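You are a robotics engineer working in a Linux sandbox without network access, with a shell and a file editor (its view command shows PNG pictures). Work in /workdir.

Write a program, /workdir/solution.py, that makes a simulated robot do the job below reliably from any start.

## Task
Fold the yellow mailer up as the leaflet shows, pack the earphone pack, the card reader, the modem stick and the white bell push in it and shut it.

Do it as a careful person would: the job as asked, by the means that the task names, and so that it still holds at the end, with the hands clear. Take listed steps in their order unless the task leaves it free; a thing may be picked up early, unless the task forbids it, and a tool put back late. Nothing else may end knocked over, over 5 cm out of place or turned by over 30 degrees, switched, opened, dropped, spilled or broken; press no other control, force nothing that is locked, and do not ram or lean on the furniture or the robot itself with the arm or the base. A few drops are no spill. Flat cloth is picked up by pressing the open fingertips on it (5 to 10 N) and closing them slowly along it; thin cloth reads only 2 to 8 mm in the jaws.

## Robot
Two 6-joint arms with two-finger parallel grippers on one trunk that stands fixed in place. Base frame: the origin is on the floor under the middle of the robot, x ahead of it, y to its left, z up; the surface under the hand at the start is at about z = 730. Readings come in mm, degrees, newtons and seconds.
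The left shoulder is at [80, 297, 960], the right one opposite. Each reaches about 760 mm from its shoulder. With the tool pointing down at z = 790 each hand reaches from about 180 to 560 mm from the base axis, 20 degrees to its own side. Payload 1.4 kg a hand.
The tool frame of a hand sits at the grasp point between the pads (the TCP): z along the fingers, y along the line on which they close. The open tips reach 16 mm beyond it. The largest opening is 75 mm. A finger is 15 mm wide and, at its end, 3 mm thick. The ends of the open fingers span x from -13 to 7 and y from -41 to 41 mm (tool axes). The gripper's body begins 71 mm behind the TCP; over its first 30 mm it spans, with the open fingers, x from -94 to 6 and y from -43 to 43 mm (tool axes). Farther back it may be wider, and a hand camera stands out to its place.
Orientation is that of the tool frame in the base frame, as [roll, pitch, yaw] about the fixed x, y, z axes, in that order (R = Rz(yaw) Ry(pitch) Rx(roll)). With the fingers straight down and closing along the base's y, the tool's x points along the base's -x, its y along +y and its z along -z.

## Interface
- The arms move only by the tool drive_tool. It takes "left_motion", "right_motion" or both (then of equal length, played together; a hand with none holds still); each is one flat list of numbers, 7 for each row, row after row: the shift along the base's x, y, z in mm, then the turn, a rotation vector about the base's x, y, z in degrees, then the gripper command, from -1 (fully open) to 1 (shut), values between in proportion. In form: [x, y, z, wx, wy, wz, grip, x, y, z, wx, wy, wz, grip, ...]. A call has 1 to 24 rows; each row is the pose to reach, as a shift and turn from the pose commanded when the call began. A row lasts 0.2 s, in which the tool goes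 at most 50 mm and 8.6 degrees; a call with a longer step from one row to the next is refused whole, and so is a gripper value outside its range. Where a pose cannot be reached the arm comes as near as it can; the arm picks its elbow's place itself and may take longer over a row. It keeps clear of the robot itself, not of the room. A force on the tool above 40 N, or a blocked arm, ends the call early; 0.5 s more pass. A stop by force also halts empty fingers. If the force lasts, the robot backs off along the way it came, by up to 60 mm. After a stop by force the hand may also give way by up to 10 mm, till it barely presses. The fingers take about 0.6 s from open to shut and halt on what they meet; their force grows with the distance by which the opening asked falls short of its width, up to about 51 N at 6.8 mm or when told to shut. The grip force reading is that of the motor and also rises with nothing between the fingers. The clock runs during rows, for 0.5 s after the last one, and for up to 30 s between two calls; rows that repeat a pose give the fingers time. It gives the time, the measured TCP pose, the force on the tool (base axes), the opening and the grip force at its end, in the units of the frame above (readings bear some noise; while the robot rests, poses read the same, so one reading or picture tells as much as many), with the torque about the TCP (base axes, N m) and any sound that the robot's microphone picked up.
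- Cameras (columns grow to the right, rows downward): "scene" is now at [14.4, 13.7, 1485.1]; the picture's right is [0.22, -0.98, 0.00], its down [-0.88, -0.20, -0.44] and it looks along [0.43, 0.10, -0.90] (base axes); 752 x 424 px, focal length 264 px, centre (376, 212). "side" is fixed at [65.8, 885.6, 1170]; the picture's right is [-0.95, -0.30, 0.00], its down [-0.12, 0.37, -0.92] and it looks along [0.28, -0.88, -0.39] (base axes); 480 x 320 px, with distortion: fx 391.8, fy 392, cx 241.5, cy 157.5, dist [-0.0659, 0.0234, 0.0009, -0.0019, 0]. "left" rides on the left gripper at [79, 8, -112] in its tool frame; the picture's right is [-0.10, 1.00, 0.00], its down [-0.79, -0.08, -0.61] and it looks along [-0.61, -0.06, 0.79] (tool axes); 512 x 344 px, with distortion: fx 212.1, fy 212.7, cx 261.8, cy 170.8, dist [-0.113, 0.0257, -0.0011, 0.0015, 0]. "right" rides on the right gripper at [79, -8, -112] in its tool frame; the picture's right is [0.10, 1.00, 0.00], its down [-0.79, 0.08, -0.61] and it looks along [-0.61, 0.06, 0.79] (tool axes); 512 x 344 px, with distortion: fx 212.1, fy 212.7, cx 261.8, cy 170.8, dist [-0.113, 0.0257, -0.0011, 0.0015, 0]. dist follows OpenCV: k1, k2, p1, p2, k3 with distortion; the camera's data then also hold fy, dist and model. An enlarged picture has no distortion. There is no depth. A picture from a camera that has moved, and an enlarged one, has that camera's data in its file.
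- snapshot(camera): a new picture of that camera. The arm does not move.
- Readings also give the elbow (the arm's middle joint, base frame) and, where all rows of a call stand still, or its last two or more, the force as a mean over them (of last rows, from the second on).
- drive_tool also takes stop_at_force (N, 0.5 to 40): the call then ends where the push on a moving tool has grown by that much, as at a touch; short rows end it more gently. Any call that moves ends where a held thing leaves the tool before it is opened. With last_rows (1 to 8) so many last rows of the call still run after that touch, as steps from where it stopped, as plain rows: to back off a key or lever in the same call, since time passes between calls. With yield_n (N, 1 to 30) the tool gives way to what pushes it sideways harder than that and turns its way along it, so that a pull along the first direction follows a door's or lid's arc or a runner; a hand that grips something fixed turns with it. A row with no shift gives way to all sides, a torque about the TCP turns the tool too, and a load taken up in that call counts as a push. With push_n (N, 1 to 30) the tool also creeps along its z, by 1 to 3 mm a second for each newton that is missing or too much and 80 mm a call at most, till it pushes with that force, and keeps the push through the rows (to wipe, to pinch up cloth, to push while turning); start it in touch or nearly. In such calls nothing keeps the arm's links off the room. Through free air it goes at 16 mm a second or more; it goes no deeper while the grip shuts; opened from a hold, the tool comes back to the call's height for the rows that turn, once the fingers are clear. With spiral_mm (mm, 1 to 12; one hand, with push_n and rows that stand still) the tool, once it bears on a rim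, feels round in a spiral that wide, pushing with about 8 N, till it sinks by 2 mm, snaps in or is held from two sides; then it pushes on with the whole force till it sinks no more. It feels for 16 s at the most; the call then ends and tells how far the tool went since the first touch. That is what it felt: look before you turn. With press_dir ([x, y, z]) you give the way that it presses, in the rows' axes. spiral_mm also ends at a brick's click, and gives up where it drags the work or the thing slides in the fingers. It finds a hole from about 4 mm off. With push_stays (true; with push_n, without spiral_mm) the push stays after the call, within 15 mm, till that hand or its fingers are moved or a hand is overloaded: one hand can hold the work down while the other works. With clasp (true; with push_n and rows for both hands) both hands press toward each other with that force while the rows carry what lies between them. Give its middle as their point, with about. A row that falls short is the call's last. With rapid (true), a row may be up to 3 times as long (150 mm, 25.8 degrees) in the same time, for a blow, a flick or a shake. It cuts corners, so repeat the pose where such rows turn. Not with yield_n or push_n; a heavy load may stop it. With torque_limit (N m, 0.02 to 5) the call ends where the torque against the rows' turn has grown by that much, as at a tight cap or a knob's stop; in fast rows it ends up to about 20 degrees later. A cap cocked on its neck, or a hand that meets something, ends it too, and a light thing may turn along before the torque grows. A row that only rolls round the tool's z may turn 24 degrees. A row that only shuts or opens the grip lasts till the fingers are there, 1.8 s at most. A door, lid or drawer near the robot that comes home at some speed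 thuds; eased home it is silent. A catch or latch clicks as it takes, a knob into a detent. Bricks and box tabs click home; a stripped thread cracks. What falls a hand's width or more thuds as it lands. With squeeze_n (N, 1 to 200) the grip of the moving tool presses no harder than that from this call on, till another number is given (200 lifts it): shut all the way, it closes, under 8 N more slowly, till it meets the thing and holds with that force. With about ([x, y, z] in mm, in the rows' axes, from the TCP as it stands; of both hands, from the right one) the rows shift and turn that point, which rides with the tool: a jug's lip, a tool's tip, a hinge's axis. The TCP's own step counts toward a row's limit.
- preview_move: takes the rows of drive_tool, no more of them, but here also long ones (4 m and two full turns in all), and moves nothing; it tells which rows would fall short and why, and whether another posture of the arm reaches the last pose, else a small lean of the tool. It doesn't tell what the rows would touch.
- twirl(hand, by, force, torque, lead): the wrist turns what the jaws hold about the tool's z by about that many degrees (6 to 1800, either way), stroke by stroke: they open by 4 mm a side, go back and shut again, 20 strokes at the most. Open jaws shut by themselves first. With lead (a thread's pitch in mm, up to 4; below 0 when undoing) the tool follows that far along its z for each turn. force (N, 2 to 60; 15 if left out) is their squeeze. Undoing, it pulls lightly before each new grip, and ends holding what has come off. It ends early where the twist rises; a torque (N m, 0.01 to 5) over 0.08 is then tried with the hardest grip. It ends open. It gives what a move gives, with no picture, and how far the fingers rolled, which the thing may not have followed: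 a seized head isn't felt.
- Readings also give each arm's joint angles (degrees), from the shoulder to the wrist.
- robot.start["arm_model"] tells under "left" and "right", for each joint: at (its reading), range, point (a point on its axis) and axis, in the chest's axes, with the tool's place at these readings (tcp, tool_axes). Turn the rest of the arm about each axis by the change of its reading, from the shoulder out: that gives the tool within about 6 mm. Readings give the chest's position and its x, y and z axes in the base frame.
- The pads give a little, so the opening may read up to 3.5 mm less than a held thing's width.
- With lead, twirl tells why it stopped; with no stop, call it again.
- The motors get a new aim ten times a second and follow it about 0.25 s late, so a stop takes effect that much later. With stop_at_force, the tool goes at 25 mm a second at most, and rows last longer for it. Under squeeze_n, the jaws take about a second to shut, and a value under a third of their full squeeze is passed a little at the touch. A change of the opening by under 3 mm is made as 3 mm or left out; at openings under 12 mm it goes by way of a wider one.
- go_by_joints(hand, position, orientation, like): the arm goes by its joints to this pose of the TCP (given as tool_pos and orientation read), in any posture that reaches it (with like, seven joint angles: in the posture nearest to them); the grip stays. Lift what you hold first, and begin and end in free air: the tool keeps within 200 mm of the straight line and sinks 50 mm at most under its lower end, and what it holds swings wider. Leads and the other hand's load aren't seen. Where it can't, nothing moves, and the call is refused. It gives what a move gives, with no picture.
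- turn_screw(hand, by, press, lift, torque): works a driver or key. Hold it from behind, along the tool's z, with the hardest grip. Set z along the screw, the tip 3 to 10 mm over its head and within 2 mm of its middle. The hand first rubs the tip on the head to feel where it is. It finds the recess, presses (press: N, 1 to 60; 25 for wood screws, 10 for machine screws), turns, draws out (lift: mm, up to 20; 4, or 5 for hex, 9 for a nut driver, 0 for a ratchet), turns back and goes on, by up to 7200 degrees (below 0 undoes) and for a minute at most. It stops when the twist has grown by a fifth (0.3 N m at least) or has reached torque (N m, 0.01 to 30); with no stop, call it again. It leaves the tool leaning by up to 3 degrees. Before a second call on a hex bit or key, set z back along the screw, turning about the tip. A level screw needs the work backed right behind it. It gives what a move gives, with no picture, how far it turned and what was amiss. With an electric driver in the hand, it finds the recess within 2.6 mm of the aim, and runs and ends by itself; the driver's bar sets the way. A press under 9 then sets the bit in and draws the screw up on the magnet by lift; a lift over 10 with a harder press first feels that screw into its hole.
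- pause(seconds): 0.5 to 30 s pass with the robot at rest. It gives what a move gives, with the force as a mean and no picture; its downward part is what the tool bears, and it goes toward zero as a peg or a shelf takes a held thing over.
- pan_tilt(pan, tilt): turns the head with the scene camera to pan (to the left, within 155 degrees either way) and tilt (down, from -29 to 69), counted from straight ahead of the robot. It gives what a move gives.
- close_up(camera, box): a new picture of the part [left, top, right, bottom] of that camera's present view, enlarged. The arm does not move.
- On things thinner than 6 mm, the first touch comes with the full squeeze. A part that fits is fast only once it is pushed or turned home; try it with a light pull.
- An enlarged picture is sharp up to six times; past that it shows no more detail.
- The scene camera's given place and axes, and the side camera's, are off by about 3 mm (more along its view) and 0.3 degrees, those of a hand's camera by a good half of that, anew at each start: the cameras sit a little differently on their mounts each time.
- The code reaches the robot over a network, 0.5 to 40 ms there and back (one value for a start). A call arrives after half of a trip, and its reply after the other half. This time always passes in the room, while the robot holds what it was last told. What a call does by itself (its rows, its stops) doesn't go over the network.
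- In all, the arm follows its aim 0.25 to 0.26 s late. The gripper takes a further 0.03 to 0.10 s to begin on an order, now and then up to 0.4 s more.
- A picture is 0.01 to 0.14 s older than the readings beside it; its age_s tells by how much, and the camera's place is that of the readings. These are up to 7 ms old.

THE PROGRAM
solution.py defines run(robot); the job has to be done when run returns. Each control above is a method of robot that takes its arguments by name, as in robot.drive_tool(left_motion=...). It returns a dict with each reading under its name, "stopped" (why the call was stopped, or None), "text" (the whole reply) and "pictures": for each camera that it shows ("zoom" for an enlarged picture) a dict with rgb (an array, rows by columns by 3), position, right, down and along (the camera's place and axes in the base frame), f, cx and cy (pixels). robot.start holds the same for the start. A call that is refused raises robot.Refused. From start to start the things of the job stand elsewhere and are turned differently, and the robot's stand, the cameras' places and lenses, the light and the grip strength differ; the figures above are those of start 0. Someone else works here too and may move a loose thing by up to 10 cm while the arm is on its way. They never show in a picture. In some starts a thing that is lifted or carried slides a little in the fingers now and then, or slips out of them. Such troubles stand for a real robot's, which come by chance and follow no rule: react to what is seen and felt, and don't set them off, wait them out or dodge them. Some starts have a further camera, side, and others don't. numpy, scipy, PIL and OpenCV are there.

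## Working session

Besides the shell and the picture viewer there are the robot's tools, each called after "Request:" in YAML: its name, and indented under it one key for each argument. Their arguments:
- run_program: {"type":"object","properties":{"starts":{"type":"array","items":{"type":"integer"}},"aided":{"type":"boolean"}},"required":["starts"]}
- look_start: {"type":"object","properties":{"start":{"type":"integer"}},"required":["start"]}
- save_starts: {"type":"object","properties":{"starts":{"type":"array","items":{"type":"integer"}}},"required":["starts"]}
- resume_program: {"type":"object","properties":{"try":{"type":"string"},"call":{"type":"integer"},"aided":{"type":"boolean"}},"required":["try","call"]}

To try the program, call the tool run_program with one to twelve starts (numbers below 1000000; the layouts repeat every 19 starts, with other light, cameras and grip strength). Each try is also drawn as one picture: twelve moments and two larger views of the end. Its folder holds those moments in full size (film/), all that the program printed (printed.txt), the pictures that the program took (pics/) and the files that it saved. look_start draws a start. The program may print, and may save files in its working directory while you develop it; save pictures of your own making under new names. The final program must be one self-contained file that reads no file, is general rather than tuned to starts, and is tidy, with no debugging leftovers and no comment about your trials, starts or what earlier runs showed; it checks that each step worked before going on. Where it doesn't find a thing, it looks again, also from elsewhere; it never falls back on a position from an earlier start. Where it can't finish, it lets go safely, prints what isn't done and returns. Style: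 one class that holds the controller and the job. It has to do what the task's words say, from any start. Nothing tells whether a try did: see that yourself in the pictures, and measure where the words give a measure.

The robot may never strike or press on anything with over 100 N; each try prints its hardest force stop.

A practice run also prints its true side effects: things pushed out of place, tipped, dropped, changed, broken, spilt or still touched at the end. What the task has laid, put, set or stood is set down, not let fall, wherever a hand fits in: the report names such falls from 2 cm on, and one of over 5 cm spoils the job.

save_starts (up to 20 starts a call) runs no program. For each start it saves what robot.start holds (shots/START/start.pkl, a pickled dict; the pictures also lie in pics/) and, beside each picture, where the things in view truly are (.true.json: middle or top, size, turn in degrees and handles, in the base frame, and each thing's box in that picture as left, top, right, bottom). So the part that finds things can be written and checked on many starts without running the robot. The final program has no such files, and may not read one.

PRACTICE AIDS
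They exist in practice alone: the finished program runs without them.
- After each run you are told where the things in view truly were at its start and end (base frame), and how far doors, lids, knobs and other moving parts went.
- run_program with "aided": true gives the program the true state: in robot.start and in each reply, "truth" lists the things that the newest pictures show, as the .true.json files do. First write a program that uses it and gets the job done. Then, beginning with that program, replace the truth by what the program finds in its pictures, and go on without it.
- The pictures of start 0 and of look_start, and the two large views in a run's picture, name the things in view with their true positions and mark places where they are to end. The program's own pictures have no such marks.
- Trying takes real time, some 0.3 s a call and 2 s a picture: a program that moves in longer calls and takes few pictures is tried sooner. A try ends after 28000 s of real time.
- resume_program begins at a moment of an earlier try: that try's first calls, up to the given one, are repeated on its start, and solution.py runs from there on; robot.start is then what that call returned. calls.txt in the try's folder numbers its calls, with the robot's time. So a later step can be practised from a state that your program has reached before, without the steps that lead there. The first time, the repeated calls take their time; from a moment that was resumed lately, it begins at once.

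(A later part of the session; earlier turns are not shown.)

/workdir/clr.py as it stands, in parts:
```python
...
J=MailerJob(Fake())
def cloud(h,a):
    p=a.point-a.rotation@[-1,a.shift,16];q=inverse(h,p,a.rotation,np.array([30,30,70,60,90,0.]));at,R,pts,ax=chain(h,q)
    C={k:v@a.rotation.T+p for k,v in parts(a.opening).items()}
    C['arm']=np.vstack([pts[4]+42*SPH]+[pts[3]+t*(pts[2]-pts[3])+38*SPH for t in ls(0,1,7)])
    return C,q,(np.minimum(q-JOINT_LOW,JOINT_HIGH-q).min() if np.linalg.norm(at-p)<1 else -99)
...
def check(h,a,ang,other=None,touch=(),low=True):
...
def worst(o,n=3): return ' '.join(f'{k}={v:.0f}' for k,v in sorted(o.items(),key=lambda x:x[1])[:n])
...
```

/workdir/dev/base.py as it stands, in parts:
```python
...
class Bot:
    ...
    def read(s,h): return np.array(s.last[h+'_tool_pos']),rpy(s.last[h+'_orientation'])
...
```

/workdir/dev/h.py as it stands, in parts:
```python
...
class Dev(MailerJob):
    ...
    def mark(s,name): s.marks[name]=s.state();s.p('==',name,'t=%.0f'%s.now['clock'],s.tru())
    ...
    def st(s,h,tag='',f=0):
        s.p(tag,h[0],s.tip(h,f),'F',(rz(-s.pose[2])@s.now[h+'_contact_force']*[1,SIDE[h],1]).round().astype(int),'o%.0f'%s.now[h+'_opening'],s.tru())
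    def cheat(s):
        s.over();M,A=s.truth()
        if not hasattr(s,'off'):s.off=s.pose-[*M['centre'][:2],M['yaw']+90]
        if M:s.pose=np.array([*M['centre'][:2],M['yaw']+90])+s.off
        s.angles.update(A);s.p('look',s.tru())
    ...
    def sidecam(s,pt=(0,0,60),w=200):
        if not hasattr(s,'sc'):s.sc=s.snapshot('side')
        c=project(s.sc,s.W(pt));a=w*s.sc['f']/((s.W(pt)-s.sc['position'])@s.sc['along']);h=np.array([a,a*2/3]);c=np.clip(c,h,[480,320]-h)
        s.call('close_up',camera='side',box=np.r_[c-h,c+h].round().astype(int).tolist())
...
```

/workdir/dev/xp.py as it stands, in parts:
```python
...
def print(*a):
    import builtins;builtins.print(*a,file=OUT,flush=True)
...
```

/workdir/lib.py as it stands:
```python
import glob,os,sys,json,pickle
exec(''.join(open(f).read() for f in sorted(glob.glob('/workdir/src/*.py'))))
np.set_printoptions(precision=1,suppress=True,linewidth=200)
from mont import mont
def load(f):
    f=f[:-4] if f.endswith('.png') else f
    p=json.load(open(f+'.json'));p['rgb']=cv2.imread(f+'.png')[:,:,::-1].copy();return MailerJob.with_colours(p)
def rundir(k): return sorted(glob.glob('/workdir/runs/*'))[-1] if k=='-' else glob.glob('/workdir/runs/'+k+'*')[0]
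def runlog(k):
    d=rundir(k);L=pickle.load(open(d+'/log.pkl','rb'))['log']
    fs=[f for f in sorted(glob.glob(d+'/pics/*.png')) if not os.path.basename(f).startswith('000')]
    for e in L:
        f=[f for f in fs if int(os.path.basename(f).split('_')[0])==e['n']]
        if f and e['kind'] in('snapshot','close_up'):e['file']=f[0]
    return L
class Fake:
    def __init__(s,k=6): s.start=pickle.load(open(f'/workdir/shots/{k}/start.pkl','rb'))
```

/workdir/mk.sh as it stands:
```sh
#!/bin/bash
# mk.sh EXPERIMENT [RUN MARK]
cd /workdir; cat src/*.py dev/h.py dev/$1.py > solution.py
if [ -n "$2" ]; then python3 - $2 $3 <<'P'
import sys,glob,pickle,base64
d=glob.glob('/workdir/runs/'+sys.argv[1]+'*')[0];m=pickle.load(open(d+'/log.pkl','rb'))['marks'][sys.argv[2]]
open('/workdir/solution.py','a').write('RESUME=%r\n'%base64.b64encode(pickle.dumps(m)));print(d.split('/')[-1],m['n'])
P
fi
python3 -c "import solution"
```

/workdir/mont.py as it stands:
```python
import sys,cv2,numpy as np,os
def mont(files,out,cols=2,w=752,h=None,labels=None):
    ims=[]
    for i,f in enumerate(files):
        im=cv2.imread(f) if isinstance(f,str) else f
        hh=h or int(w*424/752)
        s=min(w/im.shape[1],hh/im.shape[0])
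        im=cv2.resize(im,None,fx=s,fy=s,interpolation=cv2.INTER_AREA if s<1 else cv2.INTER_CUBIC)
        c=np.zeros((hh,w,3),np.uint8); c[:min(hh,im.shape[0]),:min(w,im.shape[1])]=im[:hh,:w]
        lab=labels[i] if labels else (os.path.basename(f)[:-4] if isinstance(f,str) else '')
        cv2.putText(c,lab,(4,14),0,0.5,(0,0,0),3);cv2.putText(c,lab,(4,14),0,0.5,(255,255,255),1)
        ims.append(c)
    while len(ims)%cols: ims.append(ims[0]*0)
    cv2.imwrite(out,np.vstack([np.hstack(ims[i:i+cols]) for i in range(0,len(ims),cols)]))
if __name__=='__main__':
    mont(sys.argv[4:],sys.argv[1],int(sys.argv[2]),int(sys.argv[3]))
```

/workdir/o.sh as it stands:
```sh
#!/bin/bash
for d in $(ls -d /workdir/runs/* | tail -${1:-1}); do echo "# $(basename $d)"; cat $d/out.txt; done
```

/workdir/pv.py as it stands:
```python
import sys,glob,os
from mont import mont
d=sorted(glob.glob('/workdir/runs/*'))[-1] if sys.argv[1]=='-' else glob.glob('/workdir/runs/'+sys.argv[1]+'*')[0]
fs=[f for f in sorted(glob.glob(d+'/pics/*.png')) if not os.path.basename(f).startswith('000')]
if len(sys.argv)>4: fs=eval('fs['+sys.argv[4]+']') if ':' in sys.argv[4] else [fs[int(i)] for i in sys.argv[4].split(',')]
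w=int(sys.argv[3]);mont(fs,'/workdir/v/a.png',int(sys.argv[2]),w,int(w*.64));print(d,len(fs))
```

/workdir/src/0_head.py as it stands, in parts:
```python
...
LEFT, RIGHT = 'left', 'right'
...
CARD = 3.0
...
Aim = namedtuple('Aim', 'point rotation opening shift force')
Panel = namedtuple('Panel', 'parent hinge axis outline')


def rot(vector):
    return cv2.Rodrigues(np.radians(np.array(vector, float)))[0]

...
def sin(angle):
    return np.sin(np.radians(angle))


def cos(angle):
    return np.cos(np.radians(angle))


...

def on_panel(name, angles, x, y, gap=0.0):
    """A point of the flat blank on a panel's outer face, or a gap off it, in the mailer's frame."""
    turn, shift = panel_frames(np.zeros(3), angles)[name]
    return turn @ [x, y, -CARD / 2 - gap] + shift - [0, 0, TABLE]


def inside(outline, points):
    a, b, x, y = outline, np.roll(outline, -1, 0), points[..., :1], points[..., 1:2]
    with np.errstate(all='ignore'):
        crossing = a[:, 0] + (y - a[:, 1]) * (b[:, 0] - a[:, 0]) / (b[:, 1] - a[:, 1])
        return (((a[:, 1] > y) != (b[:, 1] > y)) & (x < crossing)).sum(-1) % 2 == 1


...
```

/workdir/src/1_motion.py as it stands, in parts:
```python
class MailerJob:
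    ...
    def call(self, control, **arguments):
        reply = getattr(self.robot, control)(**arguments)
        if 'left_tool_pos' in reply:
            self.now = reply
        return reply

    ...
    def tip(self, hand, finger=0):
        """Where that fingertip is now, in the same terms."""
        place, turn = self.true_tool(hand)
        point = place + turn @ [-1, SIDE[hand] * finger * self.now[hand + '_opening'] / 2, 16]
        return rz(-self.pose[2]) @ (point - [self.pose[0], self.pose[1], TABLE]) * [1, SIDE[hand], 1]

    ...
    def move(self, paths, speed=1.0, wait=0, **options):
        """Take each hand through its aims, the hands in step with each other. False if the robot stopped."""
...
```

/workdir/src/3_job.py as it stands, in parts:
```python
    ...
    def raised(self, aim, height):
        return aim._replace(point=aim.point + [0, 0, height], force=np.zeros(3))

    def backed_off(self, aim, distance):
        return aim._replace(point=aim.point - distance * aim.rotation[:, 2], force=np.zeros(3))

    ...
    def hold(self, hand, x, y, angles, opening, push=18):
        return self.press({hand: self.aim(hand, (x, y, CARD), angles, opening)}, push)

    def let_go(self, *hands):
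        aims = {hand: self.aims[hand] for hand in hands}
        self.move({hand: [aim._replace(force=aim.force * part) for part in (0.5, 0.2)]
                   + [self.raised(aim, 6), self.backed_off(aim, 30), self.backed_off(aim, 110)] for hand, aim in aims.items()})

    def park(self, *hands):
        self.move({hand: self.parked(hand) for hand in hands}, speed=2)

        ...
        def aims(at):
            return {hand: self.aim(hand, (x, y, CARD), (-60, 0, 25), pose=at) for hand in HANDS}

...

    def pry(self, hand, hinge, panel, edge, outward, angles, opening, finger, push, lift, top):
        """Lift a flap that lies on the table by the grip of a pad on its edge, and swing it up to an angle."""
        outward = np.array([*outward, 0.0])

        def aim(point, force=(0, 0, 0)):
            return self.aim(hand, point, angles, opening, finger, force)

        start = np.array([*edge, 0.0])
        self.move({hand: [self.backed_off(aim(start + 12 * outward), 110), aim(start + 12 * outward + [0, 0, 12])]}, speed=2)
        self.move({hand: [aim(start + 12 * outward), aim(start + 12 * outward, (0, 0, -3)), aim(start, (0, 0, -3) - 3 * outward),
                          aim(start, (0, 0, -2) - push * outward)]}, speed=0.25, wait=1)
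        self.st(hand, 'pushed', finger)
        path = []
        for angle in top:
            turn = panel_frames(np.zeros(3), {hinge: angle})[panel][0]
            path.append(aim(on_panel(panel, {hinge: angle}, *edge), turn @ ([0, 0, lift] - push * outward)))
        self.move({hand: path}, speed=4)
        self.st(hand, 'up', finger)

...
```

View /workdir/v/a.png

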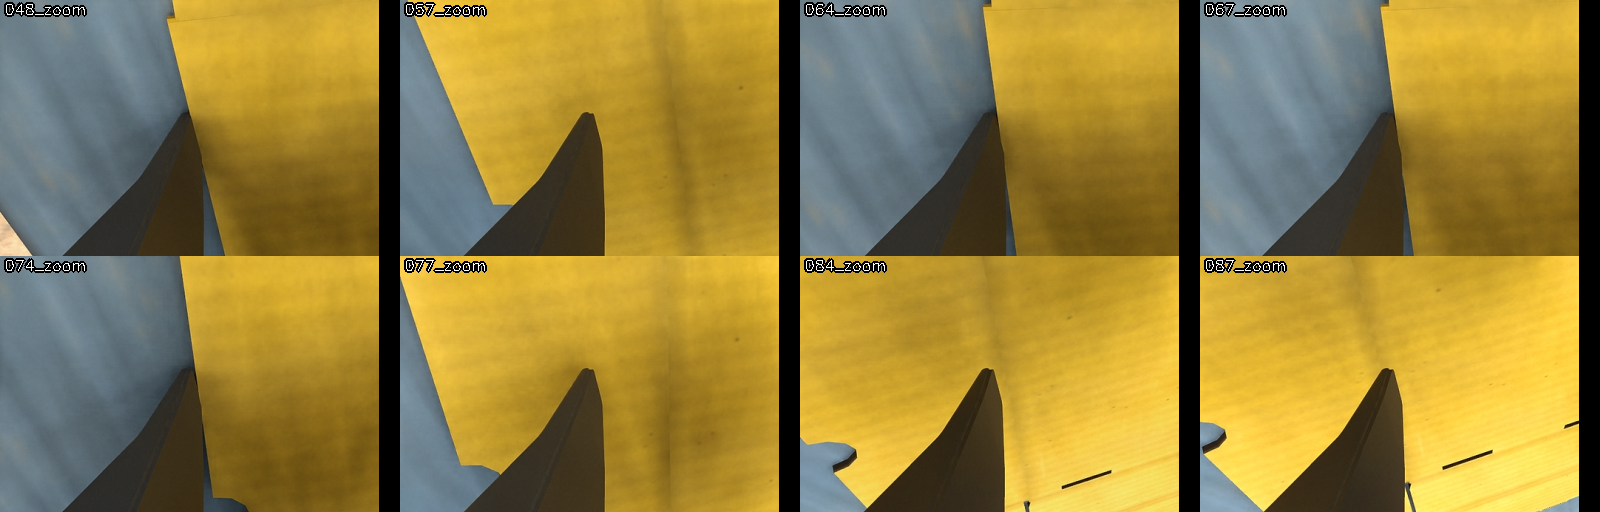

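```bash
cd /workdir
cat summ.py; python3 summ.py
```

```text
import json,glob,pickle
for s in range(19):
    th={}
    for f in glob.glob(f'shots/{s}/pics/*.true.json'):
        for t in json.load(open(f))['things']:
            th.setdefault(t['name'],t)
    st=pickle.load(open(f'shots/{s}/start.pkl','rb'))
    print('---',s,list(st['pictures']),st['head pan, tilt'],st['chest position'],st['left_tool_pos'],st['right_tool_pos'],st['pictures']['scene']['position'],st['pictures']['scene']['f'],st['pictures']['left']['f'])
    for n,t in th.items():
        if 'size' in t: print('   ',n,t.get('centre',t.get('top')),t['size'],t['yaw'])
    if s==0:
        for n,t in th.items():
            if 'size' not in t: print('   ',t)
    else: print('    parts',len([1 for t in th.values() if 'size' not in t]))
--- 0 ['scene', 'right', 'left', 'side'] [12.8, 64.0] [0.1, -0.2, 959.9] [379.3, 235.6, 941.4] [262.7, -77.3, 1002.7] [  14.4   13.7 1485.1] 263.7 212.1
    yellow mailer [350.0, 101.0, 731.0] [196.0, 123.0, 3.0] -114.0
    earphone pack [523.0, -226.0, 738.0] [60.0, 40.0, 17.0] -79.0
    yellow mailer inside [354.0, 100.0, 733.0] [152.0, 96.0] -114.0
    card reader [410.0, -378.0, 738.0] [58.0, 36.0, 16.0] -115.0
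    modem stick [354.0, 401.0, 738.0] [78.0, 28.0, 16.0] -94.0
    white bell push [247.0, 320.0, 739.0] [70.0, 30.0, 18.0] 32.0
    {'name': 'yellow mailer left outer wall', 'centre': [403.0, 220.0, 731.0], 'moves': 'turns', 'axis': [0.91, -0.41, 0.0], 'pivot': [391.0, 191.0, 731.0], 'now': 0.0, 'shut_open': [90.0, 0.0], 'box': [154, 199, 215, 232]}
    {'name': 'yellow mailer left wall top', 'centre': [418.0, 252.0, 731.0], 'moves': 'turns', 'axis': [0.91, -0.41, 0.0], 'pivot': [416.0, 249.0, 731.0], 'now': 0.0, 'shut_open': [90.0, 0.0], 'box': [153, 210, 191, 231]}
    {'name': 'yellow mailer left front ear', 'centre': [317.0, 251.0, 731.0], 'handles': [[329.0, 269.0, 731.0]], 'moves': 'turns', 'axis': [0.91, -0.41, 0.0], 'pivot': [304.0, 226.0, 731.0], 'now': -0.0, 'shut_open': [90.0, 0.0], 'box': [198, 217, 236, 237]}
    {'name': 'yellow mailer left inner wall', 'centre': [432.0, 283.0, 731.0], 'handles': [[441.0, 305.0, 731.0]], 'moves': 'turns', 'axis': [0.91, -0.41, 0.0], 'pivot': [419.0, 255.0, 731.0], 'now': 0.0, 'shut_open': [90.0, 0.0], 'box': [130, 211, 189, 245]}
    {'name': 'yellow mailer left back ear', 'centre': [484.0, 176.0, 731.0], 'handles': [[489.0, 198.0, 731.0]], 'moves': 'turns', 'axis': [0.91, -0.41, 0.0], 'pivot': [475.0, 150.0, 731.0], 'now': 0.0, 'shut_open': [90.0, 0.0], 'box': [146, 190, 177, 208]}
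    {'name': 'yellow mailer front wall', 'centre': [266.0, 139.0, 731.0], 'moves': 'turns', 'axis': [0.41, 0.91, 0.0], 'pivot': [294.0, 127.0, 731.0], 'now': 0.0, 'shut_open': [90.0, 0.0], 'box': [215, 187, 289, 228]}
    {'name': 'yellow mailer right inner wall', 'centre': [269.0, -80.0, 731.0], 'handles': [[260.0, -102.0, 731.0]], 'moves': 'turns', 'axis': [-0.91, 0.41, 0.0], 'pivot': [282.0, -52.0, 731.0], 'now': 0.0, 'shut_open': [90.0, 0.0], 'box': [252, 158, 299, 178]}
    {'name': 'yellow mailer right wall top', 'centre': [283.0, -49.0, 731.0], 'moves': 'turns', 'axis': [-0.91, 0.41, 0.0], 'pivot': [285.0, -46.0, 731.0], 'now': 0.0, 'shut_open': [90.0, 0.0], 'box': [251, 165, 286, 178]}
    {'name': 'yellow mailer back wall', 'centre': [435.0, 63.0, 731.0], 'moves': 'turns', 'axis': [-0.41, -0.91, 0.0], 'pivot': [407.0, 76.0, 731.0], 'now': -0.0, 'shut_open': [90.0, 0.0], 'box': [162, 167, 232, 199]}
    {'name': 'yellow mailer right outer wall', 'centre': [297.0, -17.0, 731.0], 'moves': 'turns', 'axis': [-0.91, 0.41, 0.0], 'pivot': [310.0, 12.0, 731.0], 'now': 0.0, 'shut_open': [90.0, 0.0], 'box': [234, 165, 286, 187]}
--- 1 ['scene', 'right', 'left', 'side'] [-18.9, 63.5] [0.1, 0.1, 960.0] [365.2, 465.5, 940.6] [340.3, -198.7, 963.6] [  13.1  -20.3 1485.6] 326.1 212.1
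    yellow mailer [362.0, -62.0, 731.0] [196.0, 123.0, 3.0] -83.0
    earphone pack [345.0, -421.0, 738.0] [60.0, 40.0, 17.0] -170.0
    yellow mailer inside [366.0, -62.0, 733.0] [152.0, 96.0] -83.0
    card reader [473.0, -358.0, 738.0] [58.0, 36.0, 16.0] 61.0
    modem stick [595.0, 179.0, 738.0] [78.0, 28.0, 16.0] 110.0
    white bell push [476.0, 193.0, 739.0] [70.0, 30.0, 18.0] -128.0
    parts 10
--- 2 ['scene', 'right', 'left', 'side'] [-3.8, 60.3] [0.1, -0.1, 959.9] [296.4, 153.2, 972.8] [363.7, -143.1, 943.6] [  20.1   -4.3 1489.1] 351.0 212.1
    yellow mailer [393.0, -27.0, 731.0] [196.0, 123.0, 3.0] -77.0
    earphone pack [358.0, -360.0, 738.0] [60.0, 40.0, 17.0] 102.0
    yellow mailer inside [397.0, -26.0, 733.0] [152.0, 96.0] -77.0
    card reader [565.0, -293.0, 738.0] [58.0, 36.0, 16.0] -111.0
    modem stick [506.0, 327.0, 738.0] [78.0, 28.0, 16.0] 56.0
    white bell push [399.0, 404.0, 739.0] [70.0, 30.0, 18.0] 138.0
    parts 10
--- 3 ['scene', 'right', 'left', 'side'] [6.6, 61.5] [-0.2, -0.1, 959.9] [289.7, 168.0, 989.5] [316.2, -105.6, 941.6] [  18.5    7.4 1487.8] 343.5 212.1
    yellow mailer [341.0, 69.0, 731.0] [196.0, 123.0, 3.0] -76.0
    earphone pack [355.0, -269.0, 738.0] [60.0, 40.0, 17.0] 170.0
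    yellow mailer inside [345.0, 70.0, 733.0] [152.0, 96.0] -76.0
    card reader [558.0, -220.0, 738.0] [58.0, 36.0, 16.0] 94.0
    modem stick [464.0, 338.0, 738.0] [78.0, 28.0, 16.0] 138.0
    white bell push [566.0, 408.0, 739.0] [70.0, 30.0, 18.0] -34.0
    parts 10
--- 4 ['scene', 'right', 'left', 'side'] [-4.8, 63.5] [-0.1, -0.0, 959.9] [320.1, 88.9, 942.4] [312.4, -240.0, 1008.3] [  16.3   -5.2 1485.7] 301.9 212.1
    yellow mailer [409.0, -74.0, 731.0] [196.0, 123.0, 3.0] -95.0
    earphone pack [264.0, -315.0, 738.0] [60.0, 40.0, 17.0] -105.0
    yellow mailer inside [413.0, -74.0, 733.0] [152.0, 96.0] -95.0
    card reader [438.0, -457.0, 738.0] [58.0, 36.0, 16.0] -132.0
    modem stick [370.0, 271.0, 738.0] [78.0, 28.0, 16.0] -105.0
    white bell push [521.0, 169.0, 739.0] [70.0, 30.0, 18.0] 97.0
    parts 10
--- 5 ['scene', 'right', 'left', 'side'] [-7.6, 63.6] [0.1, 0.0, 960.1] [269.7, 38.0, 942.7] [278.0, -279.3, 1005.9] [  15.9   -8.2 1485.6] 279.7 212.1
    yellow mailer [239.0, -113.0, 731.0] [196.0, 123.0, 3.0] -128.0
    earphone pack [518.0, -387.0, 738.0] [60.0, 40.0, 17.0] 145.0
    yellow mailer inside [242.0, -115.0, 733.0] [152.0, 96.0] -128.0
    card reader [185.0, -451.0, 738.0] [58.0, 36.0, 16.0] 27.0
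    modem stick [391.0, 305.0, 738.0] [78.0, 28.0, 16.0] -120.0
    white bell push [287.0, 239.0, 739.0] [70.0, 30.0, 18.0] -66.0
    parts 10
--- 6 ['scene', 'right', 'left', 'side'] [1.9, 59.8] [0.2, -0.1, 960.1] [336.4, 517.5, 943.3] [352.1, -178.0, 941.5] [  20.9    2.2 1489.8] 282.8 212.1
    yellow mailer [389.0, -10.0, 731.0] [196.0, 123.0, 3.0] -91.0
    earphone pack [549.0, -370.0, 738.0] [60.0, 40.0, 17.0] 3.0
    yellow mailer inside [393.0, -11.0, 733.0] [152.0, 96.0] -91.0
    card reader [543.0, -234.0, 738.0] [58.0, 36.0, 16.0] -74.0
    modem stick [475.0, 277.0, 738.0] [78.0, 28.0, 16.0] 90.0
    white bell push [624.0, 239.0, 739.0] [70.0, 30.0, 18.0] 139.0
    parts 10
--- 7 ['scene', 'right', 'left', 'side'] [3.9, 68.3] [-0.3, 0.0, 960.2] [323.0, 95.5, 941.9] [297.9, -149.7, 975.5] [  10.5    3.8 1480.7] 338.5 212.1
    yellow mailer [236.0, -48.0, 731.0] [196.0, 123.0, 3.0] -115.0
    earphone pack [321.0, -312.0, 738.0] [60.0, 40.0, 17.0] -74.0
    yellow mailer inside [240.0, -50.0, 733.0] [152.0, 96.0] -115.0
    card reader [200.0, -342.0, 738.0] [58.0, 36.0, 16.0] -95.0
    modem stick [410.0, 236.0, 738.0] [78.0, 28.0, 16.0] 118.0
    white bell push [465.0, 358.0, 739.0] [70.0, 30.0, 18.0] 92.0
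    parts 10
--- 8 ['scene', 'right', 'left', 'side'] [-10.0, 67.2] [0.2, -0.1, 960.1] [302.3, 146.5, 979.8] [293.4, -157.1, 986.1] [  11.   -10.  1481.7] 286.3 212.1
    yellow mailer [277.0, 9.0, 731.0] [196.0, 123.0, 3.0] -113.0
    earphone pack [411.0, -306.0, 738.0] [60.0, 40.0, 17.0] -142.0
    yellow mailer inside [280.0, 8.0, 733.0] [152.0, 96.0] -113.0
    card reader [295.0, -327.0, 738.0] [58.0, 36.0, 16.0] -126.0
    modem stick [587.0, 292.0, 738.0] [78.0, 28.0, 16.0] 151.0
    white bell push [393.0, 301.0, 739.0] [70.0, 30.0, 18.0] 152.0
    parts 10
--- 9 ['scene', 'right', 'left', 'side'] [5.2, 68.8] [0.1, 0.0, 959.9] [344.1, 193.1, 941.5] [278.1, -447.2, 1011.0] [   9.7    5.  1480.1] 259.4 212.1
    yellow mailer [321.0, 44.0, 731.0] [196.0, 123.0, 3.0] -105.0
    earphone pack [381.0, -282.0, 738.0] [60.0, 40.0, 17.0] -31.0
    yellow mailer inside [325.0, 43.0, 733.0] [152.0, 96.0] -105.0
    card reader [554.0, -252.0, 738.0] [58.0, 36.0, 16.0] 88.0
    modem stick [501.0, 260.0, 738.0] [78.0, 28.0, 16.0] -19.0
    white bell push [260.0, 365.0, 739.0] [70.0, 30.0, 18.0] 4.0
    parts 10
--- 10 ['scene', 'right', 'left', 'side'] [12.3, 63.7] [-0.0, -0.0, 960.1] [310.0, 127.3, 970.4] [308.8, -128.2, 974.9] [  14.9   13.3 1485.4] 327.9 212.1
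    yellow mailer [386.0, -26.0, 731.0] [196.0, 123.0, 3.0] -85.0
    earphone pack [257.0, -233.0, 738.0] [60.0, 40.0, 17.0] 135.0
    yellow mailer inside [390.0, -26.0, 733.0] [152.0, 96.0] -85.0
    card reader [569.0, -214.0, 738.0] [58.0, 36.0, 16.0] -40.0
    modem stick [561.0, 332.0, 738.0] [78.0, 28.0, 16.0] 136.0
    white bell push [293.0, 274.0, 739.0] [70.0, 30.0, 18.0] 153.0
    parts 10
--- 11 ['scene', 'right', 'left', 'side'] [13.4, 60.6] [0.1, -0.2, 960.0] [243.1, 599.8, 943.8] [300.4, -391.1, 964.0] [  18.1   15.3 1488.8] 306.7 212.1
    yellow mailer [320.0, 154.0, 731.0] [196.0, 123.0, 3.0] -102.0
    earphone pack [459.0, -227.0, 738.0] [60.0, 40.0, 17.0] 88.0
    yellow mailer inside [324.0, 153.0, 733.0] [152.0, 96.0] -102.0
    card reader [497.0, -76.0, 738.0] [58.0, 36.0, 16.0] -167.0
    modem stick [529.0, 350.0, 738.0] [78.0, 28.0, 16.0] 179.0
    white bell push [459.0, 457.0, 739.0] [70.0, 30.0, 18.0] -100.0
    parts 7
--- 12 ['scene', 'right', 'left', 'side'] [12.0, 66.3] [-0.1, -0.1, 960.0] [241.3, 492.8, 968.1] [322.5, -83.2, 941.3] [  11.8   12.3 1482.6] 262.6 212.1
    yellow mailer [413.0, 63.0, 731.0] [196.0, 123.0, 3.0] -72.0
    earphone pack [655.0, -254.0, 738.0] [60.0, 40.0, 17.0] -98.0
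    yellow mailer inside [416.0, 64.0, 733.0] [152.0, 96.0] -72.0
    card reader [517.0, -279.0, 738.0] [58.0, 36.0, 16.0] -123.0
    modem stick [415.0, 426.0, 738.0] [78.0, 28.0, 16.0] -120.0
    white bell push [542.0, 350.0, 739.0] [70.0, 30.0, 18.0] 95.0
    parts 10
--- 13 ['scene', 'right', 'left', 'side'] [14.6, 53.3] [-0.1, -0.0, 959.9] [356.3, 174.3, 942.5] [254.7, -473.4, 962.4] [  25.4   18.6 1497.8] 331.2 212.1
    yellow mailer [453.0, -25.0, 731.0] [196.0, 123.0, 3.0] -63.0
    earphone pack [639.0, -379.0, 738.0] [60.0, 40.0, 17.0] -67.0
    yellow mailer inside [457.0, -23.0, 733.0] [152.0, 96.0] -63.0
    card reader [541.0, -305.0, 738.0] [58.0, 36.0, 16.0] 97.0
    modem stick [498.0, 336.0, 738.0] [78.0, 28.0, 16.0] 15.0
    white bell push [698.0, 233.0, 739.0] [70.0, 30.0, 18.0] 11.0
    parts 10
--- 14 ['scene', 'right', 'left', 'side'] [-18.3, 50.7] [0.0, 0.0, 959.8] [378.2, 445.9, 941.2] [313.9, -276.8, 941.1] [  26.5  -23.9 1501.2] 276.6 212.1
    yellow mailer [384.0, -153.0, 731.0] [196.0, 123.0, 3.0] -124.0
    earphone pack [453.0, -464.0, 738.0] [60.0, 40.0, 17.0] -166.0
    yellow mailer inside [388.0, -155.0, 733.0] [152.0, 96.0] -124.0
    card reader [362.0, -412.0, 738.0] [58.0, 36.0, 16.0] -163.0
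    modem stick [512.0, 214.0, 738.0] [78.0, 28.0, 16.0] 164.0
    white bell push [391.0, 333.0, 739.0] [70.0, 30.0, 18.0] -91.0
    parts 10
--- 15 ['scene', 'right', 'left', 'side'] [-23.4, 65.5] [0.1, -0.0, 960.1] [285.8, 430.5, 989.1] [290.4, -562.9, 942.5] [   9.2  -23.9 1483.5] 261.6 212.1
    yellow mailer [385.0, -77.0, 731.0] [196.0, 123.0, 3.0] -83.0
    earphone pack [651.0, -327.0, 738.0] [60.0, 40.0, 17.0] 88.0
    yellow mailer inside [389.0, -77.0, 733.0] [152.0, 96.0] -83.0
    card reader [579.0, -275.0, 738.0] [58.0, 36.0, 16.0] 69.0
    modem stick [676.0, 110.0, 738.0] [78.0, 28.0, 16.0] 34.0
    white bell push [494.0, 168.0, 739.0] [70.0, 30.0, 18.0] 43.0
    parts 6
--- 16 ['scene', 'right', 'left', 'side'] [6.8, 68.8] [0.1, 0.0, 960.0] [299.5, 145.8, 975.2] [318.5, -96.7, 941.8] [   9.5    6.7 1480.2] 292.7 212.1
    yellow mailer [379.0, 17.0, 731.0] [196.0, 123.0, 3.0] -122.0
    earphone pack [562.0, -298.0, 738.0] [60.0, 40.0, 17.0] -24.0
    yellow mailer inside [382.0, 14.0, 733.0] [152.0, 96.0] -122.0
    card reader [449.0, -277.0, 738.0] [58.0, 36.0, 16.0] -104.0
    modem stick [435.0, 344.0, 738.0] [78.0, 28.0, 16.0] -156.0
    white bell push [458.0, 445.0, 739.0] [70.0, 30.0, 18.0] 154.0
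    parts 10
--- 17 ['scene', 'right', 'left', 'side'] [-7.1, 63.5] [0.1, -0.1, 960.2] [306.2, 135.4, 962.6] [365.8, -143.0, 941.2] [  16.    -7.7 1485.6] 256.5 212.1
    yellow mailer [308.0, -35.0, 731.0] [196.0, 123.0, 3.0] -90.0
    earphone pack [434.0, -368.0, 738.0] [60.0, 40.0, 17.0] 27.0
    yellow mailer inside [312.0, -35.0, 733.0] [152.0, 96.0] -90.0
    card reader [516.0, -239.0, 738.0] [58.0, 36.0, 16.0] 56.0
    modem stick [305.0, 356.0, 738.0] [78.0, 28.0, 16.0] -66.0
    white bell push [408.0, 220.0, 739.0] [70.0, 30.0, 18.0] 103.0
    parts 10
--- 18 ['scene', 'right', 'left', 'side'] [0.5, 66.6] [0.1, 0.0, 959.9] [312.7, 112.8, 990.2] [291.1, -163.6, 1000.5] [1.2700e+01 5.0000e-01 1.4824e+03] 291.0 212.1
    yellow mailer [261.0, -26.0, 731.0] [196.0, 123.0, 3.0] -103.0
    earphone pack [531.0, -455.0, 738.0] [60.0, 40.0, 17.0] -124.0
    yellow mailer inside [265.0, -26.0, 733.0] [152.0, 96.0] -103.0
    card reader [540.0, -300.0, 738.0] [58.0, 36.0, 16.0] 71.0
    modem stick [444.0, 311.0, 738.0] [78.0, 28.0, 16.0] 130.0
    white bell push [278.0, 375.0, 739.0] [70.0, 30.0, 18.0] -13.0
    parts 10
```

```bash
cd /workdir && python3 - <<'E'
import re
p='src/0_head.py';s=open(p).read()
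s=s.replace("Panel = namedtuple('Panel', 'parent hinge axis outline')\n","""Panel = namedtuple('Panel', 'parent hinge axis outline')
# A fold: a point on the crease, and the way that the flap points at 0 and at 90 degrees.
Fold = namedtuple('Fold', 'point outward up')
X, Y, Z = np.eye(3)
""")
a=s.index("def on_panel(");b=s.index("def inside(")
s=s[:a]+'''def on_flap(fold, angle, radius, gap=0.0):
    """A point on a turned flap's outer face or a gap off it, and the ways along the flap and into the fold."""
    along = cos(angle) * fold.outward + sin(angle) * fold.up
    inward = cos(angle) * fold.up - sin(angle) * fold.outward
    return fold.point + radius * along - (CARD / 2 + gap) * inward, along, inward


'''+s[b:]
open(p,'w').write(s)
p='src/3_job.py';s=open(p).read()
a=s.index("    def pry(")
s=s[:a]+'''    def pry(self, hand, fold, radius, yaw, finger, push=8, top=30, follow=0.5):
        """Lift a flap off the table by the grip of a pad on its edge, until its crease keeps it a little raised."""
        def aim(angle, out=0, push=0, lift=0):
            point, along, inward = on_flap(fold, angle, radius + out)
            return self.aim(hand, point, (yaw, finger * (5 - follow * angle), 0), 65, finger, lift * inward - push * along)

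        self.move({hand: [self.raised(aim(0, 14), 100), self.raised(aim(0, 14), 12)]}, speed=2)
        self.move({hand: [aim(0, 14), aim(0, 14, 0, -3), aim(0, 0, 3, -3), aim(0, 0, push, -3)]}, speed=0.3, wait=1)
        self.st(hand, 'pushed', finger)
        self.move({hand: [aim(angle, 0, push, 1.5) for angle in np.linspace(1, top, 5)]}, speed=0.7)
        self.st(hand, 'up', finger)
        reached = np.linalg.norm(self.tip(hand, finger) - fold.point) > radius - 20
        self.move({hand: [aim(top - 5), aim(top - 5, 18)]})
        self.st(hand, 'off', finger)
        return reached
'''
open(p,'w').write(s)
E
cat > dev/x4.py <<'E'
def experiment(s):
    L,R=LEFT,RIGHT
    s.hold(R,108,0,(-90,12,35),0,20);s.st(R,'hold')
    f=Fold(np.array([61.5,32,1.5]),-X,Z)
    if not s.pry(L,f,185.8,-90,-1):return
    s.sidecam();s.mark('pried')
    def hook(t,a,h,push,o=45,out=0):
        p,al,inw=on_flap(f,t,185.8+out);A=s.aim(L,p,(-90,-a,0),o,-1,inw*push/2-push*al);return A._replace(point=A.point+h*A.rotation[:,2])
    s.move({L:[hook(10,14,18,0,out=22),hook(10,14,18,0),hook(12,14,18,3)]});s.st(L,'hook',-1)
    s.move({L:[hook(t,14-t/10,18+t/9,3*min(1,(90-t)/30)) for t in(25,40,55,70,85)]});s.st(L,'swung',-1);s.sidecam((0,0,100));s.mark('swung')
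    g=Fold(np.array([61.5,32,1.5]),-X,Z)
    def grip(phi,t,o=0,push=0):
        hinge=on_flap(g,phi,123,-1.5)[0];p,al,inw=on_flap(Fold(hinge,-X,Z),t,34,-1.5)
        return s.aim(L,p,(-90,t-90,0),o,force=(0,0,-push))
    s.move({L:grip(85,85,20)});s.move({L:grip(85,85,0)},wait=3);s.st(L,'pinched')
    s.let_go(R);s.park(R);s.st(L,'alone');s.sidecam((0,0,100));s.mark('pinched')
    s.move({L:[grip(p,90,0,2) for p in(70,55,40)]});s.st(L,'half');s.sidecam()
    s.move({L:[grip(p,90,0,3) for p in(25,12,0)]});s.st(L,'down');s.sidecam();s.mark('down')
    s.move({L:[grip(0,t,0,5) for t in(110,130,140)]});s.st(L,'140');s.sidecam()
    s.move({L:grip(0,150,0,5)});s.st(L,'150');s.call('pause',seconds=6);s.st(L,'held');s.sidecam()
    s.move({L:[grip(0,t,0,2) for t in(130,110,88)]});s.st(L,'back')
    s.move({L:grip(0,88,30)},wait=2);s.move({L:s.raised(s.aims[L],70)});s.park(L);s.cheat();s.sidecam();s.mark('front')
E
cat > d1.py <<'E'
from clr import *
J.pose=np.array([389,0,0.])
for y in(32,70):
 for b in(0,20,35):
  for t in(90,120,140,150):
    p=on_flap(Fold(np.array([-61.5,y,1.5]),-X,Z),t,34,-1.5)[0];a=J.aim(LEFT,p,(-90,t-90,b))
    print(y,b,t,cloud(LEFT,a)[1].round(),worst(check(LEFT,a,{'front':min(t,140),'back':40},None,['front'])))
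E
python3 d1.py; ./mk.sh x4 012 cal
```

```text
32 0 90 [ 49.  42.  94.  44.  90. -41.] root/front=18 jl=44 root/right front ear=55
32 0 120 [ 40.  72.  44.  88.  71. -54.] jl=0 root/front=18 root/right front ear=55
32 0 140 [ 36.  95.  10. 118.  63. -65.] jl=-99 root/front=18 arm/lid=30
32 0 150 [ 34. 100.   7. 126.  60. -70.] jl=-99 body/lid=6 body/back=12
32 20 90 [ 43.  31. 114.  22.  75. -46.] root/front=13 root/left front ear=43 body/front=49
32 20 120 [ 33.  57.  72.  65.  57. -56.] root/front=13 jl=23 root/left front ear=43
32 20 140 [ 29.  88.  25. 104.  49. -65.] jl=-99 arm/lid=8 root/front=13
32 20 150 [ 28.  91.  27. 111.  46. -70.] jl=-99 arm/lid=-0 arm/left wing=5
32 35 90 [ 37.  26. 126.   5.  63. -48.] root/front=6 root/left front ear=29 cam/left front ear=34
32 35 120 [ 28.  50.  88.  49.  46. -55.] root/front=6 root/left front ear=29 cam/left front ear=34
32 35 140 [ 25.  76.  50.  86.  38. -64.] arm/lid=1 arm/left wing=1 jl=2
32 35 150 [ 24. 100.  10. 115.  36. -69.] jl=-99 arm/left wing=-0 arm/lid=0
70 0 90 [ 46.  37. 103.  40.  90. -44.] root/front=18 root/left front ear=27 jl=48
70 0 120 [ 36.  65.  59.  81.  73. -58.] jl=7 root/front=18 root/left front ear=27
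70 0 140 [ 32.  92.  16. 116.  66. -68.] jl=-99 root/front=18 arm/lid=18
70 0 150 [ 31.  98.  12. 124.  63. -73.] jl=-99 arm/lid=2 body/lid=6
70 20 90 [ 38.  27. 120.  21.  74. -50.] root/front=13 root/left front ear=15 body/front=51
70 20 120 [ 29.  54.  79.  64.  58. -61.] root/front=13 root/left front ear=15 jl=24
70 20 140 [ 26.  86.  30. 105.  52. -69.] jl=-17 arm/lid=-1 arm/left wing=3
70 20 150 [ 24.  87.  33. 108.  49. -72.] jl=-99 arm/lid=-1 arm/left wing=-1
70 35 90 [ 31.  23. 130.   6.  61. -54.] root/left front ear=8 root/front=9 body/left front ear=41
70 35 120 [ 23.  48.  92.  51.  46. -62.] root/left front ear=8 root/front=9 jl=37
70 35 140 [ 21.  73.  56.  86.  41. -70.] arm/left wing=-1 jl=2 root/left front ear=8
70 35 150 [ 20.  98.  14. 117.  39. -74.] jl=-29 arm/left wing=0 arm/lid=5
012_start6 31
```

```bash
cd /workdir && python3 - <<'E'
s=open('dev/x4.py').read()
a=s.index("    s.move({L:[grip(0,t,0,5) for t in(110,130,140)]})")
s=s[:a]+'''    s.move({L:[grip(0,t,0,4) for t in(100,112)]});s.st(L,'112');s.sidecam()
    s.move({L:[grip(0,t,0,2) for t in(90,62)]});s.st(L,'back')
    s.move({L:grip(0,62,30)},wait=2);s.move({L:s.backed_off(s.aims[L],70)});s.park(L);s.cheat();s.sidecam();s.mark('front')
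'''
open('dev/x4.py','w').write(s)
E
./mk.sh x4 012 cal
```

```text
012_start6 31
```

Request:
resume_program:
  try: "012_start6"
  call: 31
  aided: true

```text
start 6: the program ran to its end; ended at 62 s after 29 calls; force stops 0; side effects: none; picture: runs/018_start6/film.png
truly, at the start (base frame, mm): yellow mailer middle [389.0, -10.0, 731.0], turned -91.0 degrees; earphone pack middle [549.0, -370.0, 738.0], turned 3.0 degrees; yellow mailer inside top [393.0, -11.0, 733.0], turned -91.0 degrees; card reader middle [543.0, -234.0, 738.0], turned -74.0 degrees; modem stick middle [475.0, 277.0, 738.0], turned 90.0 degrees; white bell push middle [624.0, 239.0, 739.0], turned 139.0 degrees; yellow mailer right wall top middle [384.0, -175.0, 731.0], turned to 0.0 degrees (shut 90.0, open 0.0); yellow mailer right inner wall middle [384.0, -210.0, 731.0], turned to 0.0 degrees (shut 90.0, open 0.0); yellow mailer right outer wall middle [385.0, -140.0, 731.0], turned to 0.0 degrees (shut 90.0, open 0.0); yellow mailer right front ear middle [294.0, -130.0, 731.0], turned to -0.0 degrees (shut 90.0, open 0.0); yellow mailer right back ear middle [477.0, -135.0, 731.0], turned to 0.0 degrees (shut 90.0, open 0.0); yellow mailer front wall middle [296.0, -8.0, 731.0], turned to 0.0 degrees (shut 90.0, open 0.0); yellow mailer back wall middle [482.0, -13.0, 731.0], turned to -0.0 degrees (shut 90.0, open 0.0); yellow mailer right lid wing middle [571.0, -126.0, 731.0], turned to 0.0 degrees (shut 90.0, open 0.0); yellow mailer lid middle [573.0, -15.0, 731.0], turned to -0.0 degrees (shut 90.0, open 0.0); yellow mailer left front ear middle [300.0, 114.0, 731.0], turned to -0.0 degrees (shut 90.0, open 0.0)
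truly, at the end (base frame, mm): yellow mailer middle [397.0, -4.0, 732.0], turned -94.0 degrees; earphone pack middle [549.0, -370.0, 738.0], turned 3.0 degrees; yellow mailer inside top [401.0, -4.0, 733.0], turned -94.0 degrees; card reader middle [543.0, -234.0, 738.0], turned -74.0 degrees; modem stick middle [475.0, 277.0, 738.0], turned 90.0 degrees; white bell push middle [624.0, 239.0, 739.0], turned 139.0 degrees; yellow mailer left inner wall middle [412.0, 194.0, 732.0], turned to -0.1 degrees (shut 90.0, open 0.0); yellow mailer right inner wall middle [381.0, -203.0, 732.0], turned to -0.1 degrees (shut 90.0, open 0.0); yellow mailer left wall top middle [410.0, 160.0, 732.0], turned to -0.1 degrees (shut 90.0, open 0.0); yellow mailer right wall top middle [384.0, -168.0, 732.0], turned to -0.1 degrees (shut 90.0, open 0.0); yellow mailer left front ear middle [315.0, 125.0, 732.0], turned to 0.1 degrees (shut 90.0, open 0.0); yellow mailer left outer wall middle [407.0, 126.0, 732.0], turned to 0.1 degrees (shut 90.0, open 0.0); yellow mailer right front ear middle [296.0, -119.0, 732.0], turned to 0.1 degrees (shut 90.0, open 0.0); yellow mailer right outer wall middle [386.0, -134.0, 732.0], turned to 0.1 degrees (shut 90.0, open 0.0); yellow mailer left back ear middle [498.0, 111.0, 732.0], turned to 0.0 degrees (shut 90.0, open 0.0); yellow mailer right back ear middle [478.0, -133.0, 732.0], turned to 0.1 degrees (shut 90.0, open 0.0)
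truly, parts that move: yellow mailer right wall top turns from 90 (shut) to 0 (open) degrees: 0 at the start, -0.1 to 0 on the way, -0.1 at the end; yellow mailer right inner wall turns from 90 (shut) to 0 (open) degrees: 0 at the start, -0.1 to 0 on the way, -0.1 at the end; yellow mailer right outer wall turns from 90 (shut) to 0 (open) degrees: 0 at the start, 0 to 0.1 on the way, 0.1 at the end; yellow mailer right front ear turns from 90 (shut) to 0 (open) degrees: -0 at the start, -0 to 0.1 on the way, 0.1 at the end; yellow mailer right back ear turns from 90 (shut) to 0 (open) degrees: 0 at the start, 0 to 0.1 on the way, 0.1 at the end; yellow mailer front wall turns from 90 (shut) to 0 (open) degrees: 0 at the start, -0.2 to 6.7 on the way, -0.2 at the end; yellow mailer back wall turns from 90 (shut) to 0 (open) degrees: -0 at the start, -0 to 12.9 on the way, 0.1 at the end; yellow mailer right lid wing turns from 90 (shut) to 0 (open) degrees: 0 at the start, 0 to 0.1 on the way, 0.1 at the end
```

```bash
cd /workdir && ./o.sh && python3 pv.py - 4 400 1:
```

```text
# 018_start6
34 hold r [107.8   1.8   2.1] F [ 1  2 22] o0 M[389, -10, 732],-1,t0 
35 STOP None ['row 8 (row 8: the arm would meet the other arm; short by 28.0 mm and 6.0 degrees)']
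36 pushed l [-121.2   34.2    3.9] F [-9  4  0] o64 M[389, -10, 732],-1,t0 
37 STOP None ['row 6 (row 6: the arm would meet the other arm; short by 6.0 mm and 2.0 degrees)']
37 up l [-115.1   34.4   49. ] F [-7  2 -2] o64 M[390, -10, 745],-1,t13 ba=12 fr=4
38 STOP None ['row 1 (row 1: the arm would meet the other arm; short by 14.0 mm and 3.0 degrees)']
38 off l [-115.1   34.4   49.1] F [-8  2  0] o64 M[390, -10, 745],-1,t13 ba=12 fr=4
40 == pried t=41 M[390, -10, 745],-1,t13 ba=12 fr=4
41 STOP None ['row 1 (row 1: the arm would meet the other arm; short by 7.0 mm and 3.0 degrees)']
41 hook l [-117.3   34.4   39.7] F [ 0 -4 -2] o59 M[390, -10, 742],-1,t9 ba=9 fr=5
42 STOP None ['row 1 (row 1: the arm would meet the other arm; short by 13.0 mm and 6.0 degrees)']
42 swung l [-116.5   34.9   40.1] F [-3 -1 -1] o45 M[390, -10, 742],-2,t10 ba=10 fr=5
43 == swung t=44 M[390, -10, 742],-2,t10 ba=10 fr=5
44 STOP None ['row 1 (row 1: the arm would meet the other arm; short by 3.0 mm and 0.0 degrees)']
45 STOP None ['row 1 (row 1: the arm would meet the other arm; short by 29.0 mm and 1.0 degrees)']
45 pinched l [-98.4  41.9  52.7] F [-8 -3 -2] o18 M[395, -7, 746],-3,t13 ba=13 fr=7
47 alone l [-45.2  31.7  54.5] F [-1  2 -2] o17 M[397, -4, 732],-4,t0 
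48 == pinched t=50 M[397, -4, 732],-4,t0 
49 half l [ 28.5  16.5 118.9] F [ 3 -1 -1] o0 M[397, -4, 732],-4,t0 
51 down l [-2.  18.  42.2] F [-2  3  2] o0 M[397, -4, 732],-4,t0 
52 == down t=54 M[397, -4, 732],-4,t0 
53 112 l [15.5 15.8 34.7] F [-9  7  0] o0 M[397, -4, 732],-4,t0 
55 back l [-19.3  20.6  39.4] F [ 4 -4 -3] o0 M[397, -4, 732],-4,t0 
59 look M[397, -4, 732],-4,t0 
60 == front t=62 M[397, -4, 732],-4,t0 
60 end t=62 real=61
/workdir/runs/018_start6 8
```

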